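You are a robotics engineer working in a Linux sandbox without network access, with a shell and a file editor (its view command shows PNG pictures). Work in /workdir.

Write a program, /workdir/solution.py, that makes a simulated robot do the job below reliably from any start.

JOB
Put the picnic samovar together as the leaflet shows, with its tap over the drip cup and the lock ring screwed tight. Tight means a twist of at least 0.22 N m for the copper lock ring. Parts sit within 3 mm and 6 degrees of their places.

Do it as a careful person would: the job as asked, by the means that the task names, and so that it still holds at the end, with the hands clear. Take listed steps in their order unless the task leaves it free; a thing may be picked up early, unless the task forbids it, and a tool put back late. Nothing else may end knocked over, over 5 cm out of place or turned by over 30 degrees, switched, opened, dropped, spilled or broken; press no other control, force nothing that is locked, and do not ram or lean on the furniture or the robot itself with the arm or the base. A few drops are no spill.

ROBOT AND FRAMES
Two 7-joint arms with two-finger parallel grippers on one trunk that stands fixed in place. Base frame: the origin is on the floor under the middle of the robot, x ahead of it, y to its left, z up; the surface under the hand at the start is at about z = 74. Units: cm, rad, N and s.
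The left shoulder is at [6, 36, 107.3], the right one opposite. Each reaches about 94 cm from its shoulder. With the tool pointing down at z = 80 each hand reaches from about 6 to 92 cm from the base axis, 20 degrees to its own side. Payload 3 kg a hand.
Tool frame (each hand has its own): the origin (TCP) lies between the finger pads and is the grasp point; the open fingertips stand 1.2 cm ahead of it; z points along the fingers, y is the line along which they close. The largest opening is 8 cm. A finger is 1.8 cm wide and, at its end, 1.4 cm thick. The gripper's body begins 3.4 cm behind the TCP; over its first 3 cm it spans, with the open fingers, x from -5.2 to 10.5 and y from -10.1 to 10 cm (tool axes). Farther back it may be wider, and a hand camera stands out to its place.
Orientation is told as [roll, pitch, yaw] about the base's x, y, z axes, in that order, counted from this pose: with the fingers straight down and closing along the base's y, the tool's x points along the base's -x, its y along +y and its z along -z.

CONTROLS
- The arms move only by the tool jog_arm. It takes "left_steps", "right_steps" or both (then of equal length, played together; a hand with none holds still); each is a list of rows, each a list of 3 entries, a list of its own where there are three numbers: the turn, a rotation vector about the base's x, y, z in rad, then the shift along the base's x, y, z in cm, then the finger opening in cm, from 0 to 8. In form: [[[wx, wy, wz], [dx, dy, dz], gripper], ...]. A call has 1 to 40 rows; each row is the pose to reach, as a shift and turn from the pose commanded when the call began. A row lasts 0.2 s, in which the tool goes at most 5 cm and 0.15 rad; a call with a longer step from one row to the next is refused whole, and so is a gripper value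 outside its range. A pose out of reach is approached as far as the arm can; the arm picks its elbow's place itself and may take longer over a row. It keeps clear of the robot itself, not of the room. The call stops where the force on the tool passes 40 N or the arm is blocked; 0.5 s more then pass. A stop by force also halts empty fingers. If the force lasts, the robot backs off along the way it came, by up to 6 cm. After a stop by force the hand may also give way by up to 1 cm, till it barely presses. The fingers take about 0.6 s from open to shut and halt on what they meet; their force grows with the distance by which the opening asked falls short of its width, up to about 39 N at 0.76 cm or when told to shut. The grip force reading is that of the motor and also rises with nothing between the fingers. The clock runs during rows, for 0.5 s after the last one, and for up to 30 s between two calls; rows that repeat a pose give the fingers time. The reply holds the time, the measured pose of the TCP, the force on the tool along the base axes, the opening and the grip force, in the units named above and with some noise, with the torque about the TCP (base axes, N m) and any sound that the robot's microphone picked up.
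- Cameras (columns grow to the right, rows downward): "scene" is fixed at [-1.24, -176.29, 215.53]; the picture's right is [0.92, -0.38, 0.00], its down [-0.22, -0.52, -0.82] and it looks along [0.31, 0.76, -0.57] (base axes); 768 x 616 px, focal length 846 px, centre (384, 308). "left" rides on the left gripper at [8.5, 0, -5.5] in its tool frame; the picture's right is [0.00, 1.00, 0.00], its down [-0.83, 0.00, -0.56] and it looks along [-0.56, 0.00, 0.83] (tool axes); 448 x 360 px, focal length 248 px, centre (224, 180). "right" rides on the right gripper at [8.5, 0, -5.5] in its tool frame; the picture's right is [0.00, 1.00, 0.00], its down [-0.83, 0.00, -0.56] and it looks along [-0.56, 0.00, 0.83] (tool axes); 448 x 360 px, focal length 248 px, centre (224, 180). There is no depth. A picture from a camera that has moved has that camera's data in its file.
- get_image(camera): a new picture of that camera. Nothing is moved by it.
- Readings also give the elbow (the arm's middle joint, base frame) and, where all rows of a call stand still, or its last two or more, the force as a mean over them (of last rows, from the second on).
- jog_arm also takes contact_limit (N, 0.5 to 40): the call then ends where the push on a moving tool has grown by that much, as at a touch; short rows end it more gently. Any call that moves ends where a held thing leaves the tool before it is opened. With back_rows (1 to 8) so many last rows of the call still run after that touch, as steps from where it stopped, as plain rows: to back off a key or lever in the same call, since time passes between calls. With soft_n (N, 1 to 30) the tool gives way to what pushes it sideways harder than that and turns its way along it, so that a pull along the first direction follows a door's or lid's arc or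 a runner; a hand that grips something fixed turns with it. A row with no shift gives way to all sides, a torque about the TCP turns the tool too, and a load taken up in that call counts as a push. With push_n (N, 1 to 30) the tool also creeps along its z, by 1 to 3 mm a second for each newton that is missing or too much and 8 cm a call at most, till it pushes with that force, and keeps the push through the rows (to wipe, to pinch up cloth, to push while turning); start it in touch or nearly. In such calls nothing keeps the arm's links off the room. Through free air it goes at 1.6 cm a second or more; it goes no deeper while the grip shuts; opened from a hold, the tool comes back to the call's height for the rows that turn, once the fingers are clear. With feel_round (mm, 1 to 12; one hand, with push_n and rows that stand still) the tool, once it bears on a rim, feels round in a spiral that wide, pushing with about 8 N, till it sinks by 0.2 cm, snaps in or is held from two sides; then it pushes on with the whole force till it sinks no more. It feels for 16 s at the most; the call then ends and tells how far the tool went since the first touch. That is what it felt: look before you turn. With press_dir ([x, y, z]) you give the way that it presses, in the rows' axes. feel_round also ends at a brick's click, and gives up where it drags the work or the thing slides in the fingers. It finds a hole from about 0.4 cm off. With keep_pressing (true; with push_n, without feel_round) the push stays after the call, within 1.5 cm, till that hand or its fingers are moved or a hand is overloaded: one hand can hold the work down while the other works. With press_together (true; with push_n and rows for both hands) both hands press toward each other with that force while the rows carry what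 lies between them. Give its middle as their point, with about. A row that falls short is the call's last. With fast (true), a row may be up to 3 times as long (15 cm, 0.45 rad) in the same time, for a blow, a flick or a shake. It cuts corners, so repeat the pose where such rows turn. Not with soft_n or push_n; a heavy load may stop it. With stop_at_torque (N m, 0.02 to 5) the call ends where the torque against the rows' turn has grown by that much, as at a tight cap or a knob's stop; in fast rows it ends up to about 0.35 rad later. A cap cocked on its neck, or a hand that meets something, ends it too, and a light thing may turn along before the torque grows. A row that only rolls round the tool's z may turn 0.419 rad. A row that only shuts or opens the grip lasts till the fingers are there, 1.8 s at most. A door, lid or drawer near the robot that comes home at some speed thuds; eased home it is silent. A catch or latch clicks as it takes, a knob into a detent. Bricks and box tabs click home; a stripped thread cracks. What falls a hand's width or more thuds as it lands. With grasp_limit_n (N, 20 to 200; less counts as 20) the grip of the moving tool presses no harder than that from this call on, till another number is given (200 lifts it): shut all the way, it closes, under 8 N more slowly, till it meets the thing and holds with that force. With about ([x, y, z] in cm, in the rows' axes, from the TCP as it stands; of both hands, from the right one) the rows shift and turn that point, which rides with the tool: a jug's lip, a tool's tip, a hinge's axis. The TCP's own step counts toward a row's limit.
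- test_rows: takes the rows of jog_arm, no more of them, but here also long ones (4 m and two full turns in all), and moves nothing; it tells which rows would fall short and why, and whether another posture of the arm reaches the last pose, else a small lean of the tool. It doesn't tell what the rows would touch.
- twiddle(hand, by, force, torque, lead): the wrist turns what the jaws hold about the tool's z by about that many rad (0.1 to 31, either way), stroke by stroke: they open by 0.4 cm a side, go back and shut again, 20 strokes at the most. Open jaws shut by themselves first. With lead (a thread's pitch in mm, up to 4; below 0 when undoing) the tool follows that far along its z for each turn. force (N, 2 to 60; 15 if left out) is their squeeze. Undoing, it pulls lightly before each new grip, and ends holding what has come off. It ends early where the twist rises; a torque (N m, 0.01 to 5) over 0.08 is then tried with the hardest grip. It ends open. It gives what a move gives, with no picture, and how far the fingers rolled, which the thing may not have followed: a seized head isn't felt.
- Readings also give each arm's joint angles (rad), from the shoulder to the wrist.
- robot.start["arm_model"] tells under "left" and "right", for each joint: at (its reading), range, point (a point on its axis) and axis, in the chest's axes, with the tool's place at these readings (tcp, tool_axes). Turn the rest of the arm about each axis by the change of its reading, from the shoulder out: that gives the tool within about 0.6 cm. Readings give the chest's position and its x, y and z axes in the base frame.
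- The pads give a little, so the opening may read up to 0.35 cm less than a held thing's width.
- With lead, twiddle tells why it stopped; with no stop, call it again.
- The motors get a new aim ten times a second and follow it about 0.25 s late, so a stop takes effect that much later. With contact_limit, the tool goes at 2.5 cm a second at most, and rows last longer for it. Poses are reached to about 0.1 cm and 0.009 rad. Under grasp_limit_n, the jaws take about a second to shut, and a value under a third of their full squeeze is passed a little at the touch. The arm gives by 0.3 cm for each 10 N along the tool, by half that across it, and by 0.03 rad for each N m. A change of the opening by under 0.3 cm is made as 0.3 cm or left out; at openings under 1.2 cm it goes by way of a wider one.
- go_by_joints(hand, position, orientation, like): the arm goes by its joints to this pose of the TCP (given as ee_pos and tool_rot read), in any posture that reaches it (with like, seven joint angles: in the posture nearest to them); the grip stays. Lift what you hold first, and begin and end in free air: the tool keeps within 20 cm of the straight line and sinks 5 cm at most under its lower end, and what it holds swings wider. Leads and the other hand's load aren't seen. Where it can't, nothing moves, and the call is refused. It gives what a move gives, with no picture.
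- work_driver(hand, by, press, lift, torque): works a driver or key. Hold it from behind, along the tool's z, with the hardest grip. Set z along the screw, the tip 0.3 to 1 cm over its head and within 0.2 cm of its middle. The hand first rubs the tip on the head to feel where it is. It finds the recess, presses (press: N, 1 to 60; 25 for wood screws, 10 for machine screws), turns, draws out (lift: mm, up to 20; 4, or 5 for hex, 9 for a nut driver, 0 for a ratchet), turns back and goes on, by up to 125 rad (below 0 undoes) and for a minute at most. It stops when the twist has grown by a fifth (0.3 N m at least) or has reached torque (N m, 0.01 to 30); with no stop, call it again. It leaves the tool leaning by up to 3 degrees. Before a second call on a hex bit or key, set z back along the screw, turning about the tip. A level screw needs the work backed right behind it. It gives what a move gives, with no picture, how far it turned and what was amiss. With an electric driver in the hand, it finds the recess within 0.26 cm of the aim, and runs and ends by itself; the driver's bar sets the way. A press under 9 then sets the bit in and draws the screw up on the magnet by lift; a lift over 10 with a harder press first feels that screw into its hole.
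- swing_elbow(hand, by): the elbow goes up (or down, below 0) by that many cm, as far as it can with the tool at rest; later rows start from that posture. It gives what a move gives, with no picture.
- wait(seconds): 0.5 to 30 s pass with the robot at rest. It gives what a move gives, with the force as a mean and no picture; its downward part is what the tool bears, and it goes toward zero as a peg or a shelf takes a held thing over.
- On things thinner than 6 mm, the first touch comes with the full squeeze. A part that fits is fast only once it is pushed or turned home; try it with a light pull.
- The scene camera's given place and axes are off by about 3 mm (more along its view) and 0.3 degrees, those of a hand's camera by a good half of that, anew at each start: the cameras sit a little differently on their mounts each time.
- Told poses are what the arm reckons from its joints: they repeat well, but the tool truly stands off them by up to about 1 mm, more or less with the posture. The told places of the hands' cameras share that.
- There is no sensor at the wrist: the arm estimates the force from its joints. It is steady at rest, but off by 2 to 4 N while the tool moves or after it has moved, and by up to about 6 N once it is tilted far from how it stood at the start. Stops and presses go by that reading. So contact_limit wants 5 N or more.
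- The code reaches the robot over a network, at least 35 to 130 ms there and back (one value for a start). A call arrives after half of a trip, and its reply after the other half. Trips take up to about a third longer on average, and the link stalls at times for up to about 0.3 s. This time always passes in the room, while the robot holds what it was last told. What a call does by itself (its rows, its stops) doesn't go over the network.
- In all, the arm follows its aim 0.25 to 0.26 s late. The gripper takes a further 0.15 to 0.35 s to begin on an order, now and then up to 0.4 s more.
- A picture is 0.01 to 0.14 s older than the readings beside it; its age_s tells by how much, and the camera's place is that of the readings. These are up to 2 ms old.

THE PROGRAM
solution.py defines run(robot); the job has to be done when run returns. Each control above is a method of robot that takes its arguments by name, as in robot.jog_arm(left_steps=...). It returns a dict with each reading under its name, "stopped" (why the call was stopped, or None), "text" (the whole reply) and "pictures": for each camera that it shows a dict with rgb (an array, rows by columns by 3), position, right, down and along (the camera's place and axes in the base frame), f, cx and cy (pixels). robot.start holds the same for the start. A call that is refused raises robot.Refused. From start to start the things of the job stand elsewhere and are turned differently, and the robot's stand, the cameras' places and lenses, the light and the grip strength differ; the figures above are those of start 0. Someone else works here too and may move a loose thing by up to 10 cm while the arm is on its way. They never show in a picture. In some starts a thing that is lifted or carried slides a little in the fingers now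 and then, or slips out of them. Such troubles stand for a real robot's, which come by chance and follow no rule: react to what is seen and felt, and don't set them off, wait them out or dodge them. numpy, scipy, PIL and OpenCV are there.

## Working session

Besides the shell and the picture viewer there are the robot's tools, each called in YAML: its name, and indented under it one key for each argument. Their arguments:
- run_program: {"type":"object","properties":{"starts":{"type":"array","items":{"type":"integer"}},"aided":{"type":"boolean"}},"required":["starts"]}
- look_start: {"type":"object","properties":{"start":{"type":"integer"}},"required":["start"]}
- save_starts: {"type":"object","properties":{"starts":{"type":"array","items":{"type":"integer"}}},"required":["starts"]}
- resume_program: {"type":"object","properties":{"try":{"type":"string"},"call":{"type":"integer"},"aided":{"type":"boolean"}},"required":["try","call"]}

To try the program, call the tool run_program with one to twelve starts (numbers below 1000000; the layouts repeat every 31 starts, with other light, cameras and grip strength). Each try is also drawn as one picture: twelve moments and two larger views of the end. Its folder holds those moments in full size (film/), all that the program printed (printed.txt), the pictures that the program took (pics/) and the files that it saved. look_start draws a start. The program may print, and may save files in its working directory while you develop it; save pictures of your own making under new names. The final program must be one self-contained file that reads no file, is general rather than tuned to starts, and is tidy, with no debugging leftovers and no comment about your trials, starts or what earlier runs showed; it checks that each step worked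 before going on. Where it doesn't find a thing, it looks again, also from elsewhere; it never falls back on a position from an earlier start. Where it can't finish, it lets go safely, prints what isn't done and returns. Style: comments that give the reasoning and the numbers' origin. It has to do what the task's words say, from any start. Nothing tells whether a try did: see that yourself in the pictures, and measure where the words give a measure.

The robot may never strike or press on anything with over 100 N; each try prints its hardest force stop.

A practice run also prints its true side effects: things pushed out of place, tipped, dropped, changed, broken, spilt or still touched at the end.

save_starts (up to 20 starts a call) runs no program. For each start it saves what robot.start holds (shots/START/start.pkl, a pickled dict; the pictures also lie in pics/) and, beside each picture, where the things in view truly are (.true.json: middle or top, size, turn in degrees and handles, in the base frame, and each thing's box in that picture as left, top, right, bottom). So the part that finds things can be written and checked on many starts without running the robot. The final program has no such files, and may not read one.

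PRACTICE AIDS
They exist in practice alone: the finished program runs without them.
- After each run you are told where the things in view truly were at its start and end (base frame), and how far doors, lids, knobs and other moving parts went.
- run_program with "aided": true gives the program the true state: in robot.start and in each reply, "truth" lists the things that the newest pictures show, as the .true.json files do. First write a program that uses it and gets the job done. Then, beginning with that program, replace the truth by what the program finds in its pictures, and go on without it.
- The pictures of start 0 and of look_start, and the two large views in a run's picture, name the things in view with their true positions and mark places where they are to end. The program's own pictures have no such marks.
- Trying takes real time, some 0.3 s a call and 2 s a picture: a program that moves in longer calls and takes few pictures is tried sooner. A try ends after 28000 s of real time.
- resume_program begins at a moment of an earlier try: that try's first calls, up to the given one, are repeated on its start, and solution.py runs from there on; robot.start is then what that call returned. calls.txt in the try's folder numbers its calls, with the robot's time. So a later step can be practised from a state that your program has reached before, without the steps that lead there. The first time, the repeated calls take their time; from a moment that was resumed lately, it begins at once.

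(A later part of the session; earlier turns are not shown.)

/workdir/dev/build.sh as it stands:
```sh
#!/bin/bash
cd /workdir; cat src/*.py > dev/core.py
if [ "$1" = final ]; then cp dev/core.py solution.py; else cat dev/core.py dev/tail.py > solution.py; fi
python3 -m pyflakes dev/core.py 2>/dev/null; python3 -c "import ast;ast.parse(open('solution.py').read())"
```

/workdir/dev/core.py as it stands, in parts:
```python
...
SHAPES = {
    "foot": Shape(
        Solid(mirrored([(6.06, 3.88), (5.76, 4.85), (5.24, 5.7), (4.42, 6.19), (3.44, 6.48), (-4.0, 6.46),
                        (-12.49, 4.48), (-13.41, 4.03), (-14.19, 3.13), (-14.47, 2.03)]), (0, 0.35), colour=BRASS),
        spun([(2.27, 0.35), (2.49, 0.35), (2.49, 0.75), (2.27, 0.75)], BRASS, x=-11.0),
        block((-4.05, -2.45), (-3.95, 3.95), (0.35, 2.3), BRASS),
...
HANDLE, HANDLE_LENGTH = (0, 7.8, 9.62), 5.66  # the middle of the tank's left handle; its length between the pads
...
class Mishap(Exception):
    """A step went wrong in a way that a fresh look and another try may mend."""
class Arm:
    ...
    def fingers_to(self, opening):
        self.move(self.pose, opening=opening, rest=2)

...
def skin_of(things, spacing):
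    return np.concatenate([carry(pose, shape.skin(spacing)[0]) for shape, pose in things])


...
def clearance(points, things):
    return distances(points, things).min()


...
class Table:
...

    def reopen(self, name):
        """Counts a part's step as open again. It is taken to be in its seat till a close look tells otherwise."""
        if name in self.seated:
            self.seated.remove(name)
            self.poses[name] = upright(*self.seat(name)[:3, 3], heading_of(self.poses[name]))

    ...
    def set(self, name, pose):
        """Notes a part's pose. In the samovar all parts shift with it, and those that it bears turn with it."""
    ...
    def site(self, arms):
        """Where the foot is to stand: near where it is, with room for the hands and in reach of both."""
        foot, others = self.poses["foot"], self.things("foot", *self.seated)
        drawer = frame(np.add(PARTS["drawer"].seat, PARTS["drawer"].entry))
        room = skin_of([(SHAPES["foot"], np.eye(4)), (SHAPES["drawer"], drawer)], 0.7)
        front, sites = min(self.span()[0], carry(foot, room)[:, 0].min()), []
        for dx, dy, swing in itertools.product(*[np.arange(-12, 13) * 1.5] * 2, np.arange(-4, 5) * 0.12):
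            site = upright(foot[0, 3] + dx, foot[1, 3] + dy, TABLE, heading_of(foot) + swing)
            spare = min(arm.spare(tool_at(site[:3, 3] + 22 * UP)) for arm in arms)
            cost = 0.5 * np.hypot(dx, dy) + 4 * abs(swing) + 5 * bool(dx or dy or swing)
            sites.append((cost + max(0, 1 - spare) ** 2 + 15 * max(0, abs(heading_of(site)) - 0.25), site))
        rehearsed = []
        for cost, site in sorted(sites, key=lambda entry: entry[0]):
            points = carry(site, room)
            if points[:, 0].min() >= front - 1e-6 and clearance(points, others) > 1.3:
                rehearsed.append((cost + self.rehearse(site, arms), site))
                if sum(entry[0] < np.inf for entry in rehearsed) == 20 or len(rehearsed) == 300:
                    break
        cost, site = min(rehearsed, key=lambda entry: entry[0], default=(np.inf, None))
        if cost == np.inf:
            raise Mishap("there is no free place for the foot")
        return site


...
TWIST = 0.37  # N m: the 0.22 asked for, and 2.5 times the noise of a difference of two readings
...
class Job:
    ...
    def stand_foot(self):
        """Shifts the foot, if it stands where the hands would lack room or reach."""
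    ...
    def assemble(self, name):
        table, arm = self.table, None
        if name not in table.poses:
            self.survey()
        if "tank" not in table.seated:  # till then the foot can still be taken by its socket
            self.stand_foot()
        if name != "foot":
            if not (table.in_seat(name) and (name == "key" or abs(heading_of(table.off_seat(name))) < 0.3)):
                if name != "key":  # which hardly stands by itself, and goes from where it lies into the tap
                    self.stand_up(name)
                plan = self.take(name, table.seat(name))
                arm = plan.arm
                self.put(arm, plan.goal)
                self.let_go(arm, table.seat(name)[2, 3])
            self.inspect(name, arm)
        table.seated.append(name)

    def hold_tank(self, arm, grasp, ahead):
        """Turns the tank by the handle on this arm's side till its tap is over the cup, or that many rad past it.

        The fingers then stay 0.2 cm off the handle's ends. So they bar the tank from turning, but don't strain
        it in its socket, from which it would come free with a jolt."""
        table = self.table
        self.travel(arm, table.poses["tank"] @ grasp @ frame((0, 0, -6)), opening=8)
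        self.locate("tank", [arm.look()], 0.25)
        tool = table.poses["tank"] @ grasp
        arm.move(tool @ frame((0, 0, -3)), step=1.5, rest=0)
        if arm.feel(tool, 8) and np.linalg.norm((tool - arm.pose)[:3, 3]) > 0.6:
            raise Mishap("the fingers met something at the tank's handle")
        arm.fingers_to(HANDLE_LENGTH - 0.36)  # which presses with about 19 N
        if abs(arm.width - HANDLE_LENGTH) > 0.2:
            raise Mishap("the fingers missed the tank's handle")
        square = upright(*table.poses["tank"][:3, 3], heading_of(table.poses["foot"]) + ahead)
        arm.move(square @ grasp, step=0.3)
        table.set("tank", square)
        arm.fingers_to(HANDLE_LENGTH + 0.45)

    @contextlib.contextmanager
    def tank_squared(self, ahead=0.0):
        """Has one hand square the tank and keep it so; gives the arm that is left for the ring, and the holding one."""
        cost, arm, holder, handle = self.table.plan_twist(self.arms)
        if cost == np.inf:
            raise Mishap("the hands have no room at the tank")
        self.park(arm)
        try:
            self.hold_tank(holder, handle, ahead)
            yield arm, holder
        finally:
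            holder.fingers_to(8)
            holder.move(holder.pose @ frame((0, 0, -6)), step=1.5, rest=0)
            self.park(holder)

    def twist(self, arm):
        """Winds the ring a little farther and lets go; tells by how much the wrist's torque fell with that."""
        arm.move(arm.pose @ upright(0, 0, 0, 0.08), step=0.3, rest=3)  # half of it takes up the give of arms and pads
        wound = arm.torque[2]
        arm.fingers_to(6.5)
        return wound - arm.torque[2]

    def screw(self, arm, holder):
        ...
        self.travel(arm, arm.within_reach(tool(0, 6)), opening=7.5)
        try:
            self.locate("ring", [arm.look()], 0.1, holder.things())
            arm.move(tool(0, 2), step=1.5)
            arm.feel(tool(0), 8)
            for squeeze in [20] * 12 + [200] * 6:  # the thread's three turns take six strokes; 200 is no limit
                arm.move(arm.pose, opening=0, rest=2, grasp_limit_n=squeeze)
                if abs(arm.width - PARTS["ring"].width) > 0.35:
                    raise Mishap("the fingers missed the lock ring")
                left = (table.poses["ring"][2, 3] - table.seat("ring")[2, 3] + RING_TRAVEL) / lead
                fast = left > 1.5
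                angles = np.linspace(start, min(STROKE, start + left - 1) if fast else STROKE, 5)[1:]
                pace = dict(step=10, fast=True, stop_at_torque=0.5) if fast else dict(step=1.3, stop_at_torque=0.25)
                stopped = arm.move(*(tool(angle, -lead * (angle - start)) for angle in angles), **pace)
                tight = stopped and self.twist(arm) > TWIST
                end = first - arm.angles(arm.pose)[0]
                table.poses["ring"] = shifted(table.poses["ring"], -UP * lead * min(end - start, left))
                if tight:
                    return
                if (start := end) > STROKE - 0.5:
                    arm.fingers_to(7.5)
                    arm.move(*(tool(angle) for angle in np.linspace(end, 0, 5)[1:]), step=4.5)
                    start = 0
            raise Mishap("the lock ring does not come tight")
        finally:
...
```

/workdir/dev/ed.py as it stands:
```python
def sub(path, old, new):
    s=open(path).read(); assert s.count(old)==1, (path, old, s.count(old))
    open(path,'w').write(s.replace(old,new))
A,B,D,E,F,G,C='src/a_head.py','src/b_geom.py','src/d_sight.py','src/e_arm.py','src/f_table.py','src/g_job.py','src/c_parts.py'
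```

View /workdir/runs/067_start132/film.png

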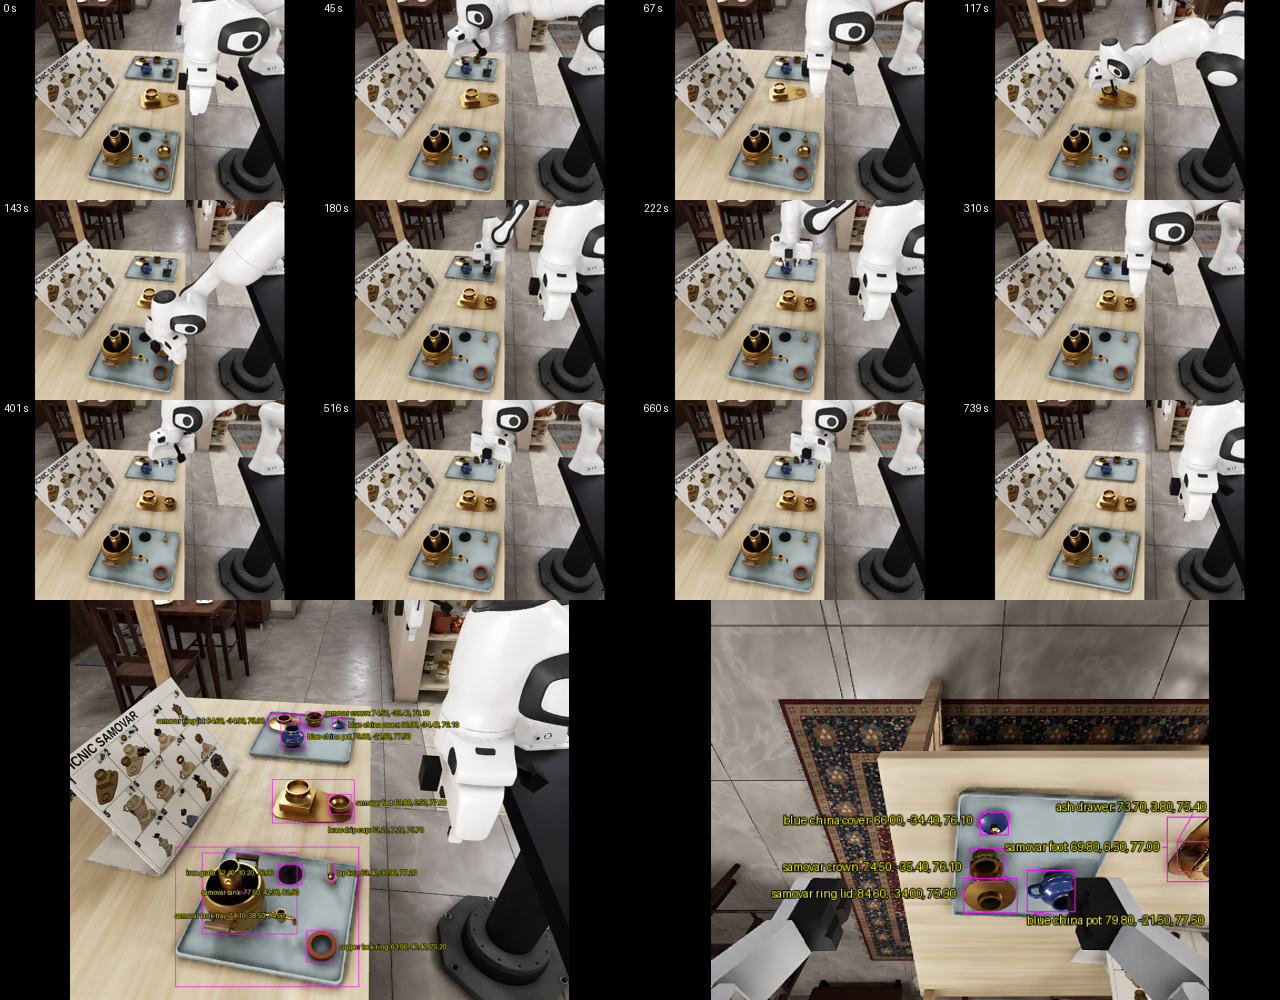

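```bash
cd /workdir && cat dev/tail.py; cat dev/mkmulti.py; ls runs/067_start132/pics | head -60 | tr '\n' ' '; sed -n 1,124p src/c_parts.py
```

```text
# ======== development instrumentation (not part of the final program)
import pickle, time, traceback
np.set_printoptions(suppress=True, precision=2, linewidth=220)
_LOG = open("log.txt", "w"); _SHOTS = []; _SPY = []; _TRUTH = {}; _T0 = time.time(); _ST = {"t": 0, "n": 0}
_NAMES={'samovar foot':'foot','ash drawer':'drawer','samovar tank':'tank','iron grate':'grate','samovar ring lid':'lid','tap key':'key','brass drip cup':'cup','samovar crown':'crown','blue china cover':'cover','blue china pot':'pot','copper lock ring':'ring'}
_OFF={'foot':(4.18,0),'drawer':(0,-1.87),'tank':(2.87,0),'pot':(0,-0.2)}
def _log(*a): print(f"[{_ST['n']:3d} {_ST['t']:5.0f}]", *a, file=_LOG, flush=True)
def _truth(r):
    for o in r.get("truth") or []:
        if o["name"] in _NAMES:
            n=_NAMES[o["name"]]; _TRUTH[n]=(upright(o['centre'][0],o['centre'][1],o['foot_top_z'][0],np.radians(o['yaw']+90))@frame((*_OFF.get(n,(0,0)),0)),o['tilt'],_ST['n'])
def _p(pose): return f"{pose[:3,3]} h{np.degrees(heading_of(pose)):.1f} t{np.degrees(tilt_of(pose)):.1f}"
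class _Robot:
    def __init__(s, r): s._r = r; s.start = r.start; s.Refused = r.Refused
    def __getattr__(s, k):
        f = getattr(s._r, k)
        def call(**kw):
            r = f(**kw); _ST["n"] += 1; _ST["t"] = r.get("time", _ST["t"]); _truth(r)
            if k == "test_rows": _log("  test", r["text"][:90].replace("\n", " "))
            elif k != "get_image":
                h = kw.get("hand") or ("left" if "left_steps" in kw else "right")
                extra = [l for l in r["text"].split("\n") if l and not l.startswith(("left", "right", "chest", "time", "stopped"))]
                _log(" ", k[:4], h[0], len(kw.get(h + "_steps", [])), {a: b for a, b in kw.items() if "steps" not in a and a != "hand"} or "", r[h + "_ee_pos"], r[h + "_tool_rot"], "F", r[h + "_contact_force"], "w", r[h + "_width"], r[h + "_gripper_force"], (r["stopped"] or "")[:150], str(extra or "")[:400], *[f"{n}={np.degrees(heading_of(_TRUTH[n][0])):.0f}{_TRUTH[n][0][:3,3]}t{_TRUTH[n][1]}" for n in _SPY if n in _TRUTH and _TRUTH[n][2] == _ST["n"]])
            return r
        return call
_look = Arm.look
def _mylook(self):
    got = {}; real = self.robot
    class Tap:
        def get_image(_, **kw): got["r"] = real.get_image(**kw); return got["r"]
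    self.robot = Tap(); v = _look(self); self.robot = real
    v.index = len(_SHOTS)
    _SHOTS.append(dict(picture=got["r"]["pictures"][self.side], cam=self.side, tool=self.pose.copy(), width=self.width, mount=np.median(self.mounts or [np.zeros(3)], 0), held=self.held, grip=None if self.grip is None else self.grip.copy(), poses={k: p.copy() for k, p in _JOB[0].table.poses.items()}, trays=list(_JOB[0].table.trays), stands=list(_JOB[0].table.stands), seated=list(_JOB[0].table.seated), truth={n: t for n, t in _TRUTH.items() if t[2] == _ST["n"]}, call=_ST["n"], fits=[]))
    _log("  look", v.index, self.side); return v
Arm.look = _mylook
_fit = fit; _QUIET = [0]; _WATCH = []
def fit(views, shape, expected, spread, others=(), about=None):
    seen = _fit(views, shape, expected, spread, others, about)
    if _WATCH and seen.share > 0.2: _WATCH.append(f"{next(n for n, s in SHAPES.items() if s is shape)}:{seen.support:.2f}/{seen.share:.1f}")
    if not _QUIET[0]:
        n = next((n for n, s in SHAPES.items() if s is shape), "tray" if shape is TRAY else "key" if shape is KEY_IN_STAND else "stack")
        t = _TRUTH.get(n); e = f"ERR {seen.pose[:3,3]-t[0][:3,3]} h{np.degrees(wrap(heading_of(seen.pose)-heading_of(t[0])))*(not shape.round):.1f} tt{t[1]}" if t and t[2] >= _ST["n"] - 1 else ""
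        _log(f"    fit {n}{'*' if about is not None else ''} {[v.index for v in views]} s{spread[0]} sup {seen.support:.2f} sh {seen.share:.2f} n{seen.length} {_p(seen.pose)} d{(seen.pose-expected)[:3,3]}", e)
        _SHOTS[views[-1].index]["fits"].append((n, seen.pose, seen.support))
    return seen
def _quiet(f):
    def g(*a, **k):
        _QUIET[0] += 1
        try: r = f(*a, **k)
        finally: _QUIET[0] -= 1
        if f.__name__ == "search" and r[0] > 0.3: _log("    search", next((n for n, s in SHAPES.items() if s is a[1]), "?"), a[0].index, f"{r[0]:.2f}", _p(r[1]))
        return r
    return g
search = _quiet(search); righted = _quiet(righted)
def _wrap(cls, name, show=None):
    f = getattr(cls, name)
    def g(self, *a, **k):
        if not show: _log(name.upper(), *[x if isinstance(x, str) else getattr(x, "side", "") for x in a])
        try: r = f(self, *a, **k)
        except Mishap as e: _log("MISHAP in", name, e); raise
        if show: _log(name.upper(), show(a, r))
        return r
    setattr(cls, name, g)
for _n in "survey grasp put let_go put_back hold_tank draw_foot take_stock turn_back tighten shift inspect stand_up sweep_key review free_hands".split(): _wrap(Job, _n)
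_wrap(Job, "check_seat", lambda a, r: f"{a[0]} off {_JOB[0].table.off_seat(a[0])[:3,3]} askew {np.degrees(r):.1f}")
_study = Job.study
def _mystudy(self, name, views):
    _log("STUDY", name); t0 = time.time(); _study(self, name, views); p = self.table.poses.get(name); t = _TRUTH.get(name)
    _log("STUDIED", name, "NOT FOUND" if p is None else _p(p), f"{time.time()-t0:.0f}s", "TRUE", t and (t[0][:3,3], t[1], t[2]))
Job.study = _mystudy
_watch = Job.astray
def _mywatch(self, view, *a):
    _QUIET[0] += 1; _WATCH[:] = [1]
    try: return _watch(self, view, *a)
    finally: _QUIET[0] -= 1; _log("    watch", *_WATCH[1:]); _WATCH[:] = []
Job.astray = _mywatch
_plan = Table.plan
def _myplan(self, name, seat, arms, **k):
    r = _plan(self, name, seat, arms, **k)
    if self is _JOB[0].table: _log(f"PLAN {name} cost {r[0]:.1f} {r[1].side} grasp {r[1].angles(self.poses[name]@r[2])} w{r.width} put {r[1].angles(r.goal@r[2])} goal {_p(r.goal)}" if r[1] else f"PLAN {name} none")
    return r
Table.plan = _myplan
_wrap(Table, "aside", lambda a, r: r[0] + ("" if r[1] is None else _p(r[1])))
_wrap(Job, "twist", lambda a, r: round(r, 2))
_wrap(Table, "site", lambda a, r: _p(r))
_wrap(Table, "way_out", lambda a, r: r)
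_JOB = [None]; _init = Job.__init__
def _myinit(self, robot): _JOB[0] = self; _init(self, robot)
Job.__init__ = _myinit
_jrun = Job.run
def _myjrun(self):
    try: _jrun(self)
    except Mishap: raise
    except Exception: traceback.print_exc(file=_LOG); print(traceback.format_exc()[-600:]); raise
Job.run = _myjrun
_run = run
def run(robot):
    _truth(robot.start)
    try: _run(_Robot(robot))
    except Exception: traceback.print_exc(file=_LOG); print(traceback.format_exc()[-600:])
    _log("END", round(time.time() - _T0), "s real"); pickle.dump(_SHOTS, open("shots.pkl", "wb")); print("calls", _ST["n"], "time", _ST["t"], "pictures", len(_SHOTS))
"mkmulti.py RUN:START:CALL ... : solution.py that resumes the whole job (with take_stock) from any of these moments"
import sys; sys.path.insert(0,'dev')
from sv import *
states={}
for a in sys.argv[2:]:
    run,start,call=map(int,a.split(':')); S=shots(run,start); s=[x for x in S if x['call']>call][0]
    t=[float(l.split()[1]) for l in open(glob.glob(f'runs/{run:03d}_start{start}/calls.txt')[0]) if l.split()[0]==str(call)][0]
    mounts={c:[x['mount'].tolist() for x in S if x['cam']==c][-1] for c in ('left','right')}
    states[t]=dict(poses={k:v.tolist() for k,v in s['poses'].items()},trays=[t.tolist() for t in s['trays']],stands=[t.tolist() for t in s['stands']],seated=s['seated'],mounts=mounts)
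src=open('dev/core.py').read()+open('dev/tail.py').read()+f'''
_STATES={states!r}
_plain=_jrun
def _resumed(self):
    _STATE=_STATES[min(_STATES,key=lambda t:abs(t-self.robot.start["time"]))]
    T=self.table; T.poses={{k:np.array(v) for k,v in _STATE['poses'].items()}}
    T.trays=[np.array(v) for v in _STATE['trays']]; T.stands=[np.array(v) for v in _STATE['stands']]; T.seated=list(_STATE['seated'])
    for arm in self.arms: arm.mounts=[np.array(_STATE['mounts'][arm.side])]*5
    self.site=T.poses['foot']; self.free_hands(); _plain(self)
_jrun=_resumed
if "{sys.argv[1]}" in PARTS:
    _steps = Job.open_steps
    Job.open_steps = lambda self: iter(()) if "{sys.argv[1]}" in self.table.seated else _steps(self)
    Job.review = lambda self: None
'''
open('solution.py','w').write(src); print(list(states))
000_left.json 000_left.png 000_right.json 000_right.png 000_scene.json 000_scene.png 003_right.json 003_right.png 007_left.json 007_left.png 013_left.json 013_left.png 017_left.json 017_left.png 026_right.json 026_right.png 030_left.json 030_left.png 036_left.json 036_left.png 040_left.json 040_left.png 042_left.json 042_left.png 045_left.json 045_left.png 058_left.json 058_left.png 062_left.json 062_left.png 064_left.json 064_left.png 066_left.json 066_left.png 073_left.json 073_left.png 076_left.json 076_left.png 081_left.json 081_left.png 089_right.json 089_right.png 091_right.json 091_right.png 093_right.json 093_right.png 100_right.json 100_right.png 102_right.json 102_right.png 109_right.json 109_right.png 117_right.json 117_right.png 123_right.json 123_right.png 126_left.json 126_left.png 132_left.json 132_left.png # ---------------------------------------------------------------- the parts
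# Sizes were measured in close pictures. Each part's origin is on its axis, at its underside;
# x points away from the tap, and y to the side of the pot's spout.

BRASS, COPPER, IRON, CHINA, WOOD, ENAMEL = range(6)

SHAPES = {
    "foot": Shape(
        Solid(mirrored([(6.06, 3.88), (5.76, 4.85), (5.24, 5.7), (4.42, 6.19), (3.44, 6.48), (-4.0, 6.46),
                        (-12.49, 4.48), (-13.41, 4.03), (-14.19, 3.13), (-14.47, 2.03)]), (0, 0.35), colour=BRASS),
        spun([(2.27, 0.35), (2.49, 0.35), (2.49, 0.75), (2.27, 0.75)], BRASS, x=-11.0),
        block((-4.05, -2.45), (-3.95, 3.95), (0.35, 2.3), BRASS),
        block((2.45, 4.05), (-3.95, 3.95), (0.35, 2.3), BRASS),
        block((-4.1, 4.1), (-4.0, 4.0), (2.3, 2.73), BRASS),
        spun([(0, 2.73), (3.39, 2.73), (3.39, 2.97), (2.34, 3.62), (3.1, 4.6), (3.2, 6.0), (2.74, 6.0), (2.76, 4.6),
              (0, 4.6)], BRASS)),
    "cup": Shape(
        spun([(0, 0), (1.95, 0), (2.03, 0.74), (2.77, 1.26), (2.85, 2.6), (2.58, 2.6), (2.51, 1.31), (1.79, 0.59),
              (0, 0.59)], BRASS)),
    "drawer": Shape(
        Solid(mirrored([(0, 2.12), (1.73, 2.12), (1.73, 1.9), (0.25, 1.9)]), (0, 6.55),
              frame(axes=np.roll(np.eye(3), 2, 0)), IRON),
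        *(block((-1.9, 1.9), y, (0.25, 1.73), IRON) for y in ((0, 0.22), (6.33, 6.55))),
        block((-2.67, 2.67), (-0.26, 0), (0, 1.95), BRASS), block((-0.58, 0.58), (-2.78, -0.26), (0.14, 1.9), WOOD)),
    "grate": Shape(
        spun([(0, 0), (2.6, 0), (2.6, 0.5), (0.56, 0.5), (0.56, 2.65), (0.42, 2.8), (0, 2.8)], IRON)),
    "tank": Shape(
        spun([(0, 0), (2.58, 0), (2.62, 0.7), (4.73, 2.56), (5.31, 3.56), (5.43, 7.05), (5.61, 9.63), (5.05, 11.2),
              (4.61, 11.2), (4.61, 4.0), (1.9, 3.0), (1.9, 15.8), (1.55, 15.8), (1.55, 3.0), (0, 3.0)], BRASS),
        spun([(0, 2.2), (0.98, 2.2), (0.98, 4.6), (0.65, 4.6), (0.58, 2.6), (0, 2.6)], BRASS, x=-8.51),
        *tube([(-5.0, 0, 3.39), (-7.6, 0, 3.39)], 0.5, BRASS),
        *tube([(-9.4, 0, 3.39), (-10.5, 0, 3.39), (-11.0, 0, 2.9), (-11.0, 0, 1.55)], 0.36, BRASS),
        *(rod for y in (-1, 1) for rod in tube([(-2.37, 7.8 * y, 9.62), (2.37, 7.8 * y, 9.62)], 0.63, WOOD)),
        *(rod for y in (-1, 1) for x in (-2.0, 2.0)
          for rod in tube([(x, 5.2 * y, 7.9), (x, 6.9 * y, 8.1), (x, 7.7 * y, 9.3)], 0.25, BRASS))),
    "key": Shape(
        spun([(0, 0), (0.5, 0), (0.5, 2.0), (0.74, 2.07), (0.41, 2.61), (0, 2.61)], BRASS),
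        slab([(0.5, 2.55), (1.28, 3.61), (1.1, 4.57), (0, 5.18), (-1.1, 4.57), (-1.28, 3.61), (-0.5, 2.55)],
             (-0.24, 0.24), BRASS)),
    "lid": Shape(
        spun([(1.95, 0), (4.5, 0), (4.5, 0.5), (5.2, 0.5), (5.2, 0.77), (2.5, 1.48), (2.5, 2.6), (1.95, 2.6)], BRASS)),
    "ring": Shape(
        spun([(1.94, 0), (2.77, 0), (2.77, 1.2), (1.94, 1.2)], COPPER)),
    "crown": Shape(
        spun([(2.0, 0), (2.33, 0), (2.29, 1.74), (2.88, 2.21), (2.9, 3.1), (2.43, 3.1), (2.2, 2.2), (1.73, 2.2),
              (1.75, 1.37), (2.0, 1.37)], BRASS)),
    "pot": Shape(
        spun([(0, 0), (2.08, 0), (2.13, 1.02), (3.37, 1.93), (3.69, 3.01), (3.47, 3.99), (2.22, 5.1), (2.2, 5.87),
              (1.82, 5.87), (1.82, 2.0), (0, 2.0)], CHINA),
        *tube([(0, 3.5, 2.63), (0, 4.95, 3.1), (0, 5.5, 4.7), (0, 6.25, 5.55)], 0.41, CHINA),
        *tube([(0, -3.1, 4.43), (0, -4.8, 4.82), (0, -5.68, 4.17), (0, -5.35, 2.75), (0, -3.5, 2.1)], 0.34, CHINA)),
    "cover": Shape(
        spun([(0, 0), (1.66, 0), (1.7, 0.6), (2.2, 0.6), (2.25, 0.89), (0.55, 1.5), (0, 1.5)], CHINA),
        spun([(0, 1.5), (0.5, 1.5), (0.67, 1.75), (0.68, 2.68), (0.4, 3.0), (0, 3.0)], BRASS)),
}
FOOT_BODY = Shape(*SHAPES["foot"].solids[2:])  # without the plate, on which a fallen part may lie
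STAND = Shape(spun([(0.6, 0), (1.2, 0), (1.2, 1.2), (0.6, 1.2)], WOOD))  # holds the key upright on its tray
KEY_IN_STAND = Shape(*SHAPES["key"].solids, *STAND.solids)
TRAY_HALF = np.array([15.5, 13.5])
TRAY = Shape(
    block((-15.2, 15.2), (-13.2, 13.2), (0, 0.6), ENAMEL),
    *(block(sorted((14.9 * x, 15.5 * x)), (-13.5, 13.5), (0, 1.4), ENAMEL) for x in (-1, 1)),
    *(block((-15.5, 15.5), sorted((12.9 * y, 13.5 * y)), (0, 1.4), ENAMEL) for y in (-1, 1)))

# on, seat: the part that it goes on, and where in that part's frame. entry: from where, counted from
# the seat, it slides in. hold: the grasp point. opening, width: of the fingers, round it and on it.
# closing: the tool's yaws against the part that suit its faces. alike: the turns that change nothing.
# cants: tips of the closing line. The key's bow has seven sides and rolls between level pads; tipped
# by the slope of a side, one pad lies on that side and the other on the corner opposite.
Part = collections.namedtuple("Part", "on seat entry hold opening width closing alike cants", defaults=[(0,)])
ANY, HALF, ONE = np.arange(24) * np.pi / 12, np.array([0, np.pi]), np.zeros(1)
# The foot's weight lies toward the cup's end, and would tip it round pads that close across it.
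LENGTHWISE = ANY[np.abs(np.sin(ANY)) > 0.8]
PARTS = {  # in the leaflet's order
    "foot": Part(None, None, UP * 0.3, (0, 0, 5.8), 8.0, 6.36, LENGTHWISE, ONE),
    "cup": Part("foot", (-10.98, 0, 0.4), UP * 0.35, (0, 0, 2.3), 7.6, 5.6, ANY, ANY),
    "drawer": Part("foot", (0, -4.05, 0.4), np.array([0, -7.2, 0]), (0, -1.75, 1.4), 3.5, 1.2, ONE + np.pi / 2, ONE),
    "grate": Part("foot", (0, 0, 4.6), UP * 1.4, (0, 0, 2.85), 2.3, 1.12, ANY, ANY),
    "tank": Part("foot", (0, 0, 5.2), UP * 0.8, (0, 0, 14.3), 6.5, 3.8, ANY, ONE),
    "key": Part("tank", (-8.51, 0, 2.6), UP * 2.0, (0, 0, 3.75), 4.5, 2.46, HALF, HALF, (-0.18, 0.18)),
    "lid": Part("tank", (0, 0, 10.7), UP * 5.1, (0, 0, 2.85), 7.5, 4.93, ANY, ANY),
    "ring": Part("tank", (0, 0, 13.9), UP * 1.9, (0, 0, 1.35), 7.5, 5.57, ANY, ANY),
    "crown": Part("tank", (0, 0, 14.5), UP * 1.3, (0, 0, 2.6), 7.6, 5.74, ANY, ANY),
    "pot": Part("crown", (0, 0, 2.2), UP * 0.9, (0, 0, 6.4), 6.4, 4.45, ANY, ONE),
    "cover": Part("pot", (0, 0, 5.2), UP * 0.6, (0, 0, 2.9), 3.5, 1.29, ANY, ANY),
}
# Where a part that has fallen over can be pinched. face: the yaw of the closing line against the part, which
# also turns the point; None where any yaw will do.
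Waist = collections.namedtuple("Waist", "point width face cant", defaults=[None, 0])
WAISTS = {
    "cup": [Waist((0, 0, 2.0), 5.62)],
    "drawer": [Waist((-1.6, 0, 1.0), 1.18, np.pi / 2), *(Waist((x, 0, 0.9), 4.24, np.pi / 2) for x in (1.5, 5.3))],
    "grate": [Waist((0, 0, 2.0), 1.12), Waist((0, 0, 0.25), 5.2)],
    "tank": [Waist((0, 0, 14.5), 3.8)],
    "key": [*(Waist((0, 0, 3.9), 2.46, 0, cant) for cant in PARTS["key"].cants), Waist((0, 0, 3.9), 0.48, np.pi / 2)],
    "lid": [Waist((0, 0, 2.1), 4.95), *(Waist((0, y, 0.6), 3.25) for y in (3.57, -3.57))],
    "ring": [Waist((0, 0, 0.6), 5.55)],
    "crown": [Waist((0, 0, 2.6), 5.76)],
    "pot": [Waist((0, 0, 5.9), 4.43), Waist((0, 0, 3.1), 7.36)],
    "cover": [Waist((0, 0, 2.4), 1.32), Waist((0, 0, 0.75), 4.45)],
}
SPOUTED = ("tank", "pot")  # round bodies, whose turn shows only by their tap, spout and handles
LOOKALIKES = ("cup", "ring", "crown")  # all round, 5.6 to 5.8 cm wide and of a warm colour
RING_TRAVEL = 0.6  # from where its thread begins till it bears on the lid
RING_PITCH = 0.2   # a turn, right-handed
HANDLE, HANDLE_LENGTH = (0, 7.8, 9.62), 5.66  # the middle of the tank's left handle; its length between the pads
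TANK_LUGS = [(-8.51, 0, 3.4), HANDLE, (0, -7.8, 9.62)]  # tap and handles; one of them sticks up from a fallen tank

# The hand in the tool's frame, from the task's figures and from the other hand's pictures.
FINGER = Shape(slab([(0, 1.2), (1.4, 1.2), (1.4, -0.35), (2.6, -2.1), (2.6, -3.4), (1.3, -3.4), (1.6, -2.1),
                     (0.75, -0.6), (0, -0.6)], (-0.9, 0.9)))
PAD_EDGES = np.array([[(0.75, 0.3, 1.04), (0.75, 0.78, 1.04)], [(0.75, 1.025, 0.94), (0.75, 1.025, -0.52)],
                      [(0.65, 0.775, -0.62), (-0.65, 0.775, -0.62)], [(-0.75, 0.25, -0.62), (-0.75, 0.68, -0.62)]])
PALM = Shape(
    block((-2.1, 2.1), (-10.3, 10.3), (-11.0, -3.4)), block((-5.2, -2.1), (-1.4, 1.4), (-8.0, -4.5)),
    block((7.9, 10.6), (-1.3, 1.3), (-8.1, -5.1)), block((2.1, 7.9), (-1.0, 1.0), (-10.0, -7.0)),
    spun([(0, -27.0), (6.0, -27.0), (4.4, -10.5), (0, -10.5)], None))


def fingers(tool, opening):
    """Both fingers, as (shape, pose)."""
    return [(FINGER, tool @ upright(0, 0, 0, half) @ frame((0, opening / 2, 0))) for half in (0, np.pi)]
```

```bash
cd /workdir && python3 - <<'EOF'
import sys; sys.path.append('/workdir/dev')
from ed import *
sub(F, '''        cost, site = min(rehearsed, key=lambda entry: entry[0], default=(np.inf, None))
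        if cost == np.inf:
            raise Mishap("there is no free place for the foot")
        return site
''', '''        cost, site = min(rehearsed, key=lambda entry: entry[0], default=(np.inf, None))
        return site if cost < np.inf else foot  # with no free place, each step has to make its own room
''')
sub(F, '''    def reopen(self, name):''', '''    def on_foot(self, name):
        """Whether another part lies on the foot or in it, within the error of sight."""
        points = skin_of([(SHAPES[name], self.poses[name])], 0.5)
        return name != "foot" and clearance(points, [(SHAPES["foot"], self.poses["foot"])]) < 0.3

    def reopen(self, name):''')
sub(G, '''        if "tank" not in table.seated:  # till then the foot can still be taken by its socket
            self.stand_foot()
''', '''        # The foot is carried by its socket, which the tank will fill, and not with a loose part on it.
        if "tank" not in table.seated and not table.on_foot(name):
            self.stand_foot()
''')
sub(G, '''        """Turns the tank by the handle on this arm's side till its tap is over the cup, or that many rad past it.

        The fingers then stay 0.2 cm off the handle's ends. So they bar the tank from turning, but don't strain
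        it in its socket, from which it would come free with a jolt."""
''', '''        """Turns the tank by the handle on this arm's side till its tap is over the cup, or that many rad past it."""
''')
sub(G, '''        table.set("tank", square)
        arm.fingers_to(HANDLE_LENGTH + 0.45)
''', '''        table.set("tank", square)
        arm.fingers_to(8)
''')
sub(G, '''        """Has one hand square the tank and keep it so; gives the arm that is left for the ring, and the holding one."""''',
 '''        """Has one hand square the tank and stay round its handle; gives the arm left for the ring, and that one."""''')
sub(G, '''                    raise Mishap("the fingers missed the lock ring")
''', '''                    raise Mishap("the fingers missed the lock ring")
                # Fingers 0.2 cm off the handle's ends bar the tank from turning, without straining it in its socket.
                # They do so only for the stroke: left alone with a finger against it, the tank may be tipped out.
                holder.fingers_to(HANDLE_LENGTH + 0.45)
''')
sub(G, '''                tight = stopped and self.twist(arm) > TWIST
''', '''                tight = stopped and self.twist(arm) > TWIST
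                holder.fingers_to(8)
''')
EOF
sh dev/build.sh && echo '_SPY[:] = ["tank", "key"]' >> solution.py; awk 'length>121' dev/core.py
# how often was the key found turned after tightening, with the earlier hold?
for f in runs/05[5-9]_*/log.txt runs/06[0-6]_*/log.txt; do awk -v f=$f '/TIGHTEN/{t=1} t&&/CHECK_SEAT key/{print $NF; exit}' $f; done | tr '\n' ' '
```

```text
0.3 24.6 5.8 3.8 2.0 2.2 -0.7 0.3 -12.1 11.2 -1.2 -0.2 
```

run_program:
  starts: [132,141,163,172,82,83,84,85]
  aided: true

```text
start 132: the program ran to its end; ended at 652 s after 349 calls; force stops 0; side effects: none; picture: runs/078_start132/film.png
truly, at the start (base frame, cm): samovar foot middle [68.7, 3.7, 77.0], turned -77.0 degrees; ash drawer middle [66.7, -22.4, 75.6], turned -93.0 degrees; samovar tank middle [77.5, 42.3, 82.5], turned -95.0 degrees; iron grate middle [72.4, 30.2, 76.0], turned -95.0 degrees; samovar ring lid middle [84.6, -34.0, 75.9], turned -93.0 degrees; tap key middle [63.4, 30.9, 77.2], turned -95.0 degrees; brass drip cup middle [63.5, 37.9, 75.9], turned -95.0 degrees; samovar crown middle [74.5, -35.4, 76.1], turned -93.0 degrees; blue china cover middle [66.0, -34.4, 76.1], turned -93.0 degrees; blue china pot middle [79.8, -21.5, 77.5], turned -93.0 degrees; copper lock ring middle [63.9, 46.4, 75.2], turned -95.0 degrees; samovar tank tray middle [74.1, 38.5, 74.9], turned -95.0 degrees; china teapot tray middle [76.4, -27.5, 74.7], turned -93.0 degrees
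truly, at the end (base frame, cm): samovar foot middle [68.9, 4.9, 77.0], turned -92.0 degrees; ash drawer middle [73.0, 2.6, 75.4], turned -92.0 degrees; samovar tank middle [70.4, 4.8, 87.1], turned -92.0 degrees; samovar ring lid middle [73.4, 4.7, 91.2], turned -56.0 degrees; tap key middle [64.8, 5.0, 84.4], turned -89.0 degrees; brass drip cup middle [62.2, 5.2, 75.7], turned -173.0 degrees; samovar crown middle [73.3, 4.7, 95.2], turned -111.0 degrees; blue china cover middle [73.3, 4.6, 102.6], turned -65.0 degrees; blue china pot middle [73.3, 4.9, 98.8], turned -92.0 degrees; copper lock ring middle [73.3, 4.7, 93.1], turned -148.0 degrees
calls 349 time 652.3 pictures 80

start 141: the program ran to its end; ended at 593 s after 327 calls; force stops 0; side effects: none; picture: runs/078_start141/film.png
truly, at the start (base frame, cm): samovar foot middle [68.9, -6.4, 77.0], turned -92.0 degrees; ash drawer middle [64.5, -27.6, 75.6], turned -89.0 degrees; samovar tank middle [77.2, 31.0, 82.5], turned -93.0 degrees; iron grate middle [72.4, 18.8, 76.0], turned -93.0 degrees; samovar ring lid middle [83.1, -37.9, 75.9], turned -89.0 degrees; tap key middle [63.4, 19.3, 77.2], turned -93.0 degrees; brass drip cup middle [63.3, 26.3, 75.9], turned -93.0 degrees; samovar crown middle [73.1, -40.0, 76.1], turned -89.0 degrees; blue china cover middle [64.6, -39.7, 76.1], turned -89.0 degrees; blue china pot middle [77.5, -25.8, 77.5], turned -89.0 degrees; copper lock ring middle [63.5, 34.8, 75.2], turned -93.0 degrees; samovar tank tray middle [73.9, 27.2, 74.9], turned -93.0 degrees; china teapot tray middle [74.5, -32.0, 74.7], turned -89.0 degrees
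truly, at the end (base frame, cm): samovar foot middle [69.0, 0.0, 77.0], turned -99.0 degrees; ash drawer middle [72.7, -2.8, 75.4], turned -100.0 degrees; samovar tank middle [70.4, -0.3, 87.1], turned -99.0 degrees; samovar ring lid middle [73.4, -0.7, 91.2], turned -54.0 degrees; tap key middle [64.9, 0.6, 84.4], turned -103.0 degrees; brass drip cup middle [62.4, 1.0, 75.7], turned -178.0 degrees; samovar crown middle [73.4, -0.8, 95.2], turned -8.0 degrees; blue china cover middle [73.3, -0.8, 102.6], turned -68.0 degrees; blue china pot middle [73.3, -0.6, 98.8], turned -98.0 degrees; copper lock ring middle [73.3, -0.7, 93.1], turned -125.0 degrees; china teapot tray middle [74.5, -32.0, 74.7], turned -89.0 degrees; samovar tank tray middle [73.9, 27.2, 74.9], turned -93.0 degrees
calls 327 time 593.4 pictures 76

start 163: the program ran to its end; ended at 705 s after 397 calls; force stops 0; side effects: none; picture: runs/078_start163/film.png
truly, at the start (base frame, cm): samovar foot middle [68.7, 3.7, 77.0], turned -77.0 degrees; ash drawer middle [66.7, -22.4, 75.6], turned -93.0 degrees; samovar tank middle [77.5, 42.3, 82.5], turned -95.0 degrees; iron grate middle [72.4, 30.2, 76.0], turned -95.0 degrees; samovar ring lid middle [84.6, -34.0, 75.9], turned -93.0 degrees; tap key middle [63.4, 30.9, 77.2], turned -95.0 degrees; brass drip cup middle [63.5, 37.9, 75.9], turned -95.0 degrees; samovar crown middle [74.5, -35.4, 76.1], turned -93.0 degrees; blue china cover middle [66.0, -34.4, 76.1], turned -93.0 degrees; blue china pot middle [79.8, -21.5, 77.5], turned -93.0 degrees; copper lock ring middle [63.9, 46.4, 75.2], turned -95.0 degrees; china teapot tray middle [76.4, -27.5, 74.7], turned -93.0 degrees; samovar tank tray middle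 [74.1, 38.5, 74.9], turned -95.0 degrees
truly, at the end (base frame, cm): samovar foot middle [68.7, 4.8, 77.0], turned -91.0 degrees; ash drawer middle [72.8, 2.6, 75.4], turned -91.0 degrees; samovar tank middle [70.2, 5.0, 87.1], turned -93.0 degrees; samovar ring lid middle [73.1, 4.9, 91.2], turned -38.0 degrees; tap key middle [64.6, 5.2, 84.4], turned -93.0 degrees; brass drip cup middle [62.0, 4.9, 75.7], turned -156.0 degrees; samovar crown middle [73.1, 4.9, 95.2], turned -109.0 degrees; blue china cover middle [73.1, 4.9, 102.6], turned -65.0 degrees; blue china pot middle [73.1, 5.1, 98.8], turned -91.0 degrees; copper lock ring middle [73.1, 4.8, 93.1], turned -144.0 degrees
calls 397 time 705.1 pictures 86

start 172: the program ran to its end; ended at 676 s after 387 calls; force stops 0; side effects: none; picture: runs/078_start172/film.png
truly, at the start (base frame, cm): samovar foot middle [68.9, -6.4, 77.0], turned -92.0 degrees; ash drawer middle [64.5, -27.6, 75.6], turned -89.0 degrees; samovar tank middle [77.2, 31.0, 82.5], turned -93.0 degrees; iron grate middle [72.4, 18.8, 76.0], turned -93.0 degrees; samovar ring lid middle [83.1, -37.9, 75.9], turned -89.0 degrees; tap key middle [63.4, 19.3, 77.2], turned -93.0 degrees; brass drip cup middle [63.3, 26.3, 75.9], turned -93.0 degrees; samovar crown middle [73.1, -40.1, 76.1], turned -89.0 degrees; blue china cover middle [64.6, -39.7, 76.1], turned -89.0 degrees; blue china pot middle [77.4, -25.8, 77.5], turned -89.0 degrees; copper lock ring middle [63.5, 34.8, 75.2], turned -93.0 degrees; samovar tank tray middle [73.9, 27.2, 74.9], turned -93.0 degrees; china teapot tray middle [74.5, -32.1, 74.7], turned -89.0 degrees
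truly, at the end (base frame, cm): samovar foot middle [68.9, 0.0, 77.0], turned -99.0 degrees; ash drawer middle [72.8, -2.8, 75.4], turned -99.0 degrees; samovar tank middle [70.4, -0.1, 87.1], turned -101.0 degrees; samovar ring lid middle [73.3, -0.7, 91.2], turned -57.0 degrees; tap key middle [65.0, 0.9, 84.4], turned -101.0 degrees; brass drip cup middle [62.3, 1.0, 75.7], turned -176.0 degrees; samovar crown middle [73.3, -0.7, 95.2], turned -9.0 degrees; blue china cover middle [73.2, -0.6, 102.6], turned -69.0 degrees; blue china pot middle [73.3, -0.4, 98.8], turned -99.0 degrees; copper lock ring middle [73.3, -0.6, 93.1], turned -127.0 degrees; china teapot tray middle [74.5, -32.1, 74.7], turned -89.0 degrees; samovar tank tray middle [73.9, 27.2, 74.9], turned -93.0 degrees
the grate is not where it was; trying again
calls 387 time 675.8 pictures 88

start 82: the program ran to its end; ended at 704 s after 399 calls; force stops 0; side effects: none; picture: runs/078_start82/film.png
truly, at the start (base frame, cm): samovar foot middle [77.9, 1.0, 77.0], turned -121.0 degrees; ash drawer middle [63.5, -26.5, 75.6], turned -91.0 degrees; samovar tank middle [76.8, 35.7, 82.5], turned -83.0 degrees; iron grate middle [74.2, 22.8, 76.0], turned -83.0 degrees; samovar ring lid middle [81.9, -37.3, 75.9], turned -91.0 degrees; tap key middle [65.2, 21.7, 77.2], turned -83.0 degrees; brass drip cup middle [63.9, 28.6, 75.9], turned -83.0 degrees; samovar crown middle [71.9, -39.1, 76.1], turned -91.0 degrees; blue china cover middle [63.4, -38.5, 76.1], turned -91.0 degrees; blue china pot middle [76.6, -25.0, 77.5], turned -91.0 degrees; copper lock ring middle [62.6, 37.0, 75.2], turned -83.0 degrees; china teapot tray middle [73.5, -31.2, 74.7], turned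 -91.0 degrees; samovar tank tray middle [74.2, 31.3, 74.9], turned -83.0 degrees; samovar leaflet middle [103.6, -8.0, 87.3], turned -85.0 degrees
truly, at the end (base frame, cm): samovar foot middle [72.1, 3.5, 77.0], turned -106.0 degrees; ash drawer middle [75.5, 0.3, 75.4], turned -106.0 degrees; samovar tank middle [99.1, -0.5, 78.1], turned -16.0 degrees; iron grate middle [76.2, 2.5, 80.0], turned -118.0 degrees; samovar ring lid middle [97.8, -5.7, 77.8], turned -76.0 degrees; tap key middle [101.9, -5.2, 74.8], turned 154.0 degrees; brass drip cup middle [65.4, 5.4, 75.7], turned -71.0 degrees; samovar crown middle [71.9, -39.1, 76.1], turned -91.0 degrees; blue china cover middle [63.4, -38.5, 76.1], turned -91.0 degrees; blue china pot middle [76.6, -25.0, 77.5], turned -91.0 degrees; copper lock ring middle [97.8, -7.5, 76.6], turned -11.0 degrees; china teapot tray middle [73.5, -31.2, 74.7], turned -91.0 degrees; samovar tank tray middle [74.2, 31.3, 74.9], turned -83.0 degrees
the right arm was held up: stopped in row 2 (right hand): the held thing left the tool; the commanded pose is now the measured one; trying again
the tank is not to be seen in its seat; trying again
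the tank is not to be seen in its seat; trying again
the tank is not to be seen in its seat; trying again
the tank is not to be seen in its seat; trying again
the tank is not to be seen in its seat; trying again
Not done: tightening the lock ring, placing the crown, placing the pot, placing the cover (the tank is not to be seen in its seat)
calls 399 time 703.9 pictures 95

start 83: the program ran to its end; ended at 598 s after 331 calls; force stops 0; side effects: none; picture: runs/078_start83/film.png
truly, at the start (base frame, cm): samovar foot middle [81.0, -1.5, 77.0], turned -96.0 degrees; ash drawer middle [63.2, -28.0, 75.6], turned -86.0 degrees; samovar tank middle [76.5, 35.5, 82.5], turned -91.0 degrees; iron grate middle [72.3, 23.1, 76.0], turned -91.0 degrees; samovar ring lid middle [82.3, -37.4, 75.9], turned -86.0 degrees; tap key middle [63.3, 23.1, 77.2], turned -91.0 degrees; brass drip cup middle [62.8, 30.2, 75.9], turned -91.0 degrees; samovar crown middle [72.5, -40.1, 76.1], turned -86.0 degrees; blue china cover middle [63.9, -40.1, 76.1], turned -86.0 degrees; blue china pot middle [76.1, -25.6, 77.5], turned -86.0 degrees; copper lock ring middle [62.6, 38.7, 75.2], turned -91.0 degrees; samovar tank tray middle [73.3, 31.5, 74.9], turned -91.0 degrees; china teapot tray middle [73.5, -32.0, 74.7], turned -86.0 degrees
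truly, at the end (base frame, cm): samovar foot middle [70.9, 1.9, 77.0], turned -103.0 degrees; ash drawer middle [74.5, -1.2, 75.4], turned -104.0 degrees; samovar tank middle [72.3, 1.6, 87.1], turned -103.0 degrees; samovar ring lid middle [75.1, 0.9, 91.2], turned -54.0 degrees; tap key middle [66.8, 2.7, 84.4], turned -103.0 degrees; brass drip cup middle [64.4, 3.4, 75.7], turned -89.0 degrees; samovar crown middle [75.2, 0.9, 95.2], turned 6.0 degrees; blue china cover middle [75.1, 0.9, 102.6], turned -54.0 degrees; blue china pot middle [75.1, 1.1, 98.8], turned -102.0 degrees; copper lock ring middle [75.1, 0.9, 93.1], turned -126.0 degrees; china teapot tray middle [73.5, -32.0, 74.7], turned -86.0 degrees; samovar tank tray middle [73.3, 31.5, 74.9], turned -91.0 degrees
calls 331 time 598.3 pictures 76

start 84: the program ran to its end; ended at 575 s after 329 calls; force stops 0; side effects: none; picture: runs/078_start84/film.png
truly, at the start (base frame, cm): samovar foot middle [78.8, -2.9, 77.0], turned -106.0 degrees; ash drawer middle [63.9, -28.5, 75.6], turned -92.0 degrees; samovar tank middle [76.5, 33.2, 82.5], turned -83.0 degrees; iron grate middle [73.8, 20.3, 76.0], turned -83.0 degrees; samovar ring lid middle [82.1, -39.6, 75.9], turned -92.0 degrees; tap key middle [64.9, 19.2, 77.2], turned -83.0 degrees; brass drip cup middle [63.6, 26.1, 75.9], turned -83.0 degrees; samovar crown middle [72.0, -41.3, 76.1], turned -92.0 degrees; blue china cover middle [63.5, -40.5, 76.1], turned -92.0 degrees; blue china pot middle [77.0, -27.2, 77.5], turned -92.0 degrees; copper lock ring middle [62.3, 34.6, 75.2], turned -83.0 degrees; china teapot tray middle [73.8, -33.4, 74.7], turned -92.0 degrees; samovar tank tray middle [73.9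, 28.8, 74.9], turned -83.0 degrees
truly, at the end (base frame, cm): samovar foot middle [71.0, 0.2, 77.0], turned -107.0 degrees; ash drawer middle [74.4, -3.1, 75.4], turned -108.0 degrees; samovar tank middle [72.4, -0.3, 87.1], turned -106.0 degrees; samovar ring lid middle [75.2, -1.1, 91.2], turned -49.0 degrees; tap key middle [67.0, 1.2, 84.4], turned -107.0 degrees; brass drip cup middle [64.6, 2.2, 75.7], turned -86.0 degrees; samovar crown middle [75.1, -1.1, 95.2], turned -3.0 degrees; blue china cover middle [74.9, -1.0, 102.6], turned -63.0 degrees; blue china pot middle [75.0, -0.8, 98.8], turned -106.0 degrees; copper lock ring middle [75.2, -1.2, 93.1], turned -122.0 degrees; china teapot tray middle [73.8, -33.4, 74.7], turned -92.0 degrees; samovar tank tray middle [73.9, 28.8, 74.9], turned -83.0 degrees
calls 329 time 574.9 pictures 76

start 85: the program ran to its end; ended at 732 s after 388 calls; force stops 0; side effects: none; picture: runs/078_start85/film.png
truly, at the start (base frame, cm): samovar foot middle [78.8, -7.0, 77.0], turned -69.0 degrees; ash drawer middle [63.7, -39.7, 75.6], turned -84.0 degrees; samovar tank middle [78.0, 25.2, 82.5], turned -93.0 degrees; iron grate middle [73.3, 12.9, 76.0], turned -93.0 degrees; samovar ring lid middle [83.2, -48.1, 75.9], turned -84.0 degrees; tap key middle [64.3, 13.3, 77.2], turned -93.0 degrees; brass drip cup middle [64.1, 20.3, 75.9], turned -93.0 degrees; samovar crown middle [73.5, -51.2, 76.1], turned -84.0 degrees; blue china cover middle [65.0, -51.7, 76.1], turned -84.0 degrees; blue china pot middle [76.4, -36.6, 77.5], turned -84.0 degrees; copper lock ring middle [64.2, 28.8, 75.2], turned -93.0 degrees; samovar tank tray middle [74.7, 21.3, 74.9], turned -93.0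 degrees
truly, at the end (base frame, cm): samovar foot middle [71.3, -3.9, 77.0], turned -67.0 degrees; ash drawer middle [76.1, -4.3, 75.4], turned -68.0 degrees; samovar tank middle [72.4, -3.4, 87.1], turned -67.0 degrees; samovar ring lid middle [75.0, -2.3, 91.2], turned -48.0 degrees; tap key middle [67.2, -5.5, 84.4], turned -70.0 degrees; brass drip cup middle [65.2, -6.5, 75.7], turned -89.0 degrees; samovar crown middle [75.0, -2.2, 95.2], turned 3.0 degrees; blue china cover middle [75.0, -2.3, 102.6], turned -46.0 degrees; blue china pot middle [75.0, -2.0, 98.8], turned -68.0 degrees; copper lock ring middle [75.1, -2.2, 93.1], turned -123.0 degrees
the foot is not where it was; trying again
calls 388 time 731.6 pictures 79
```

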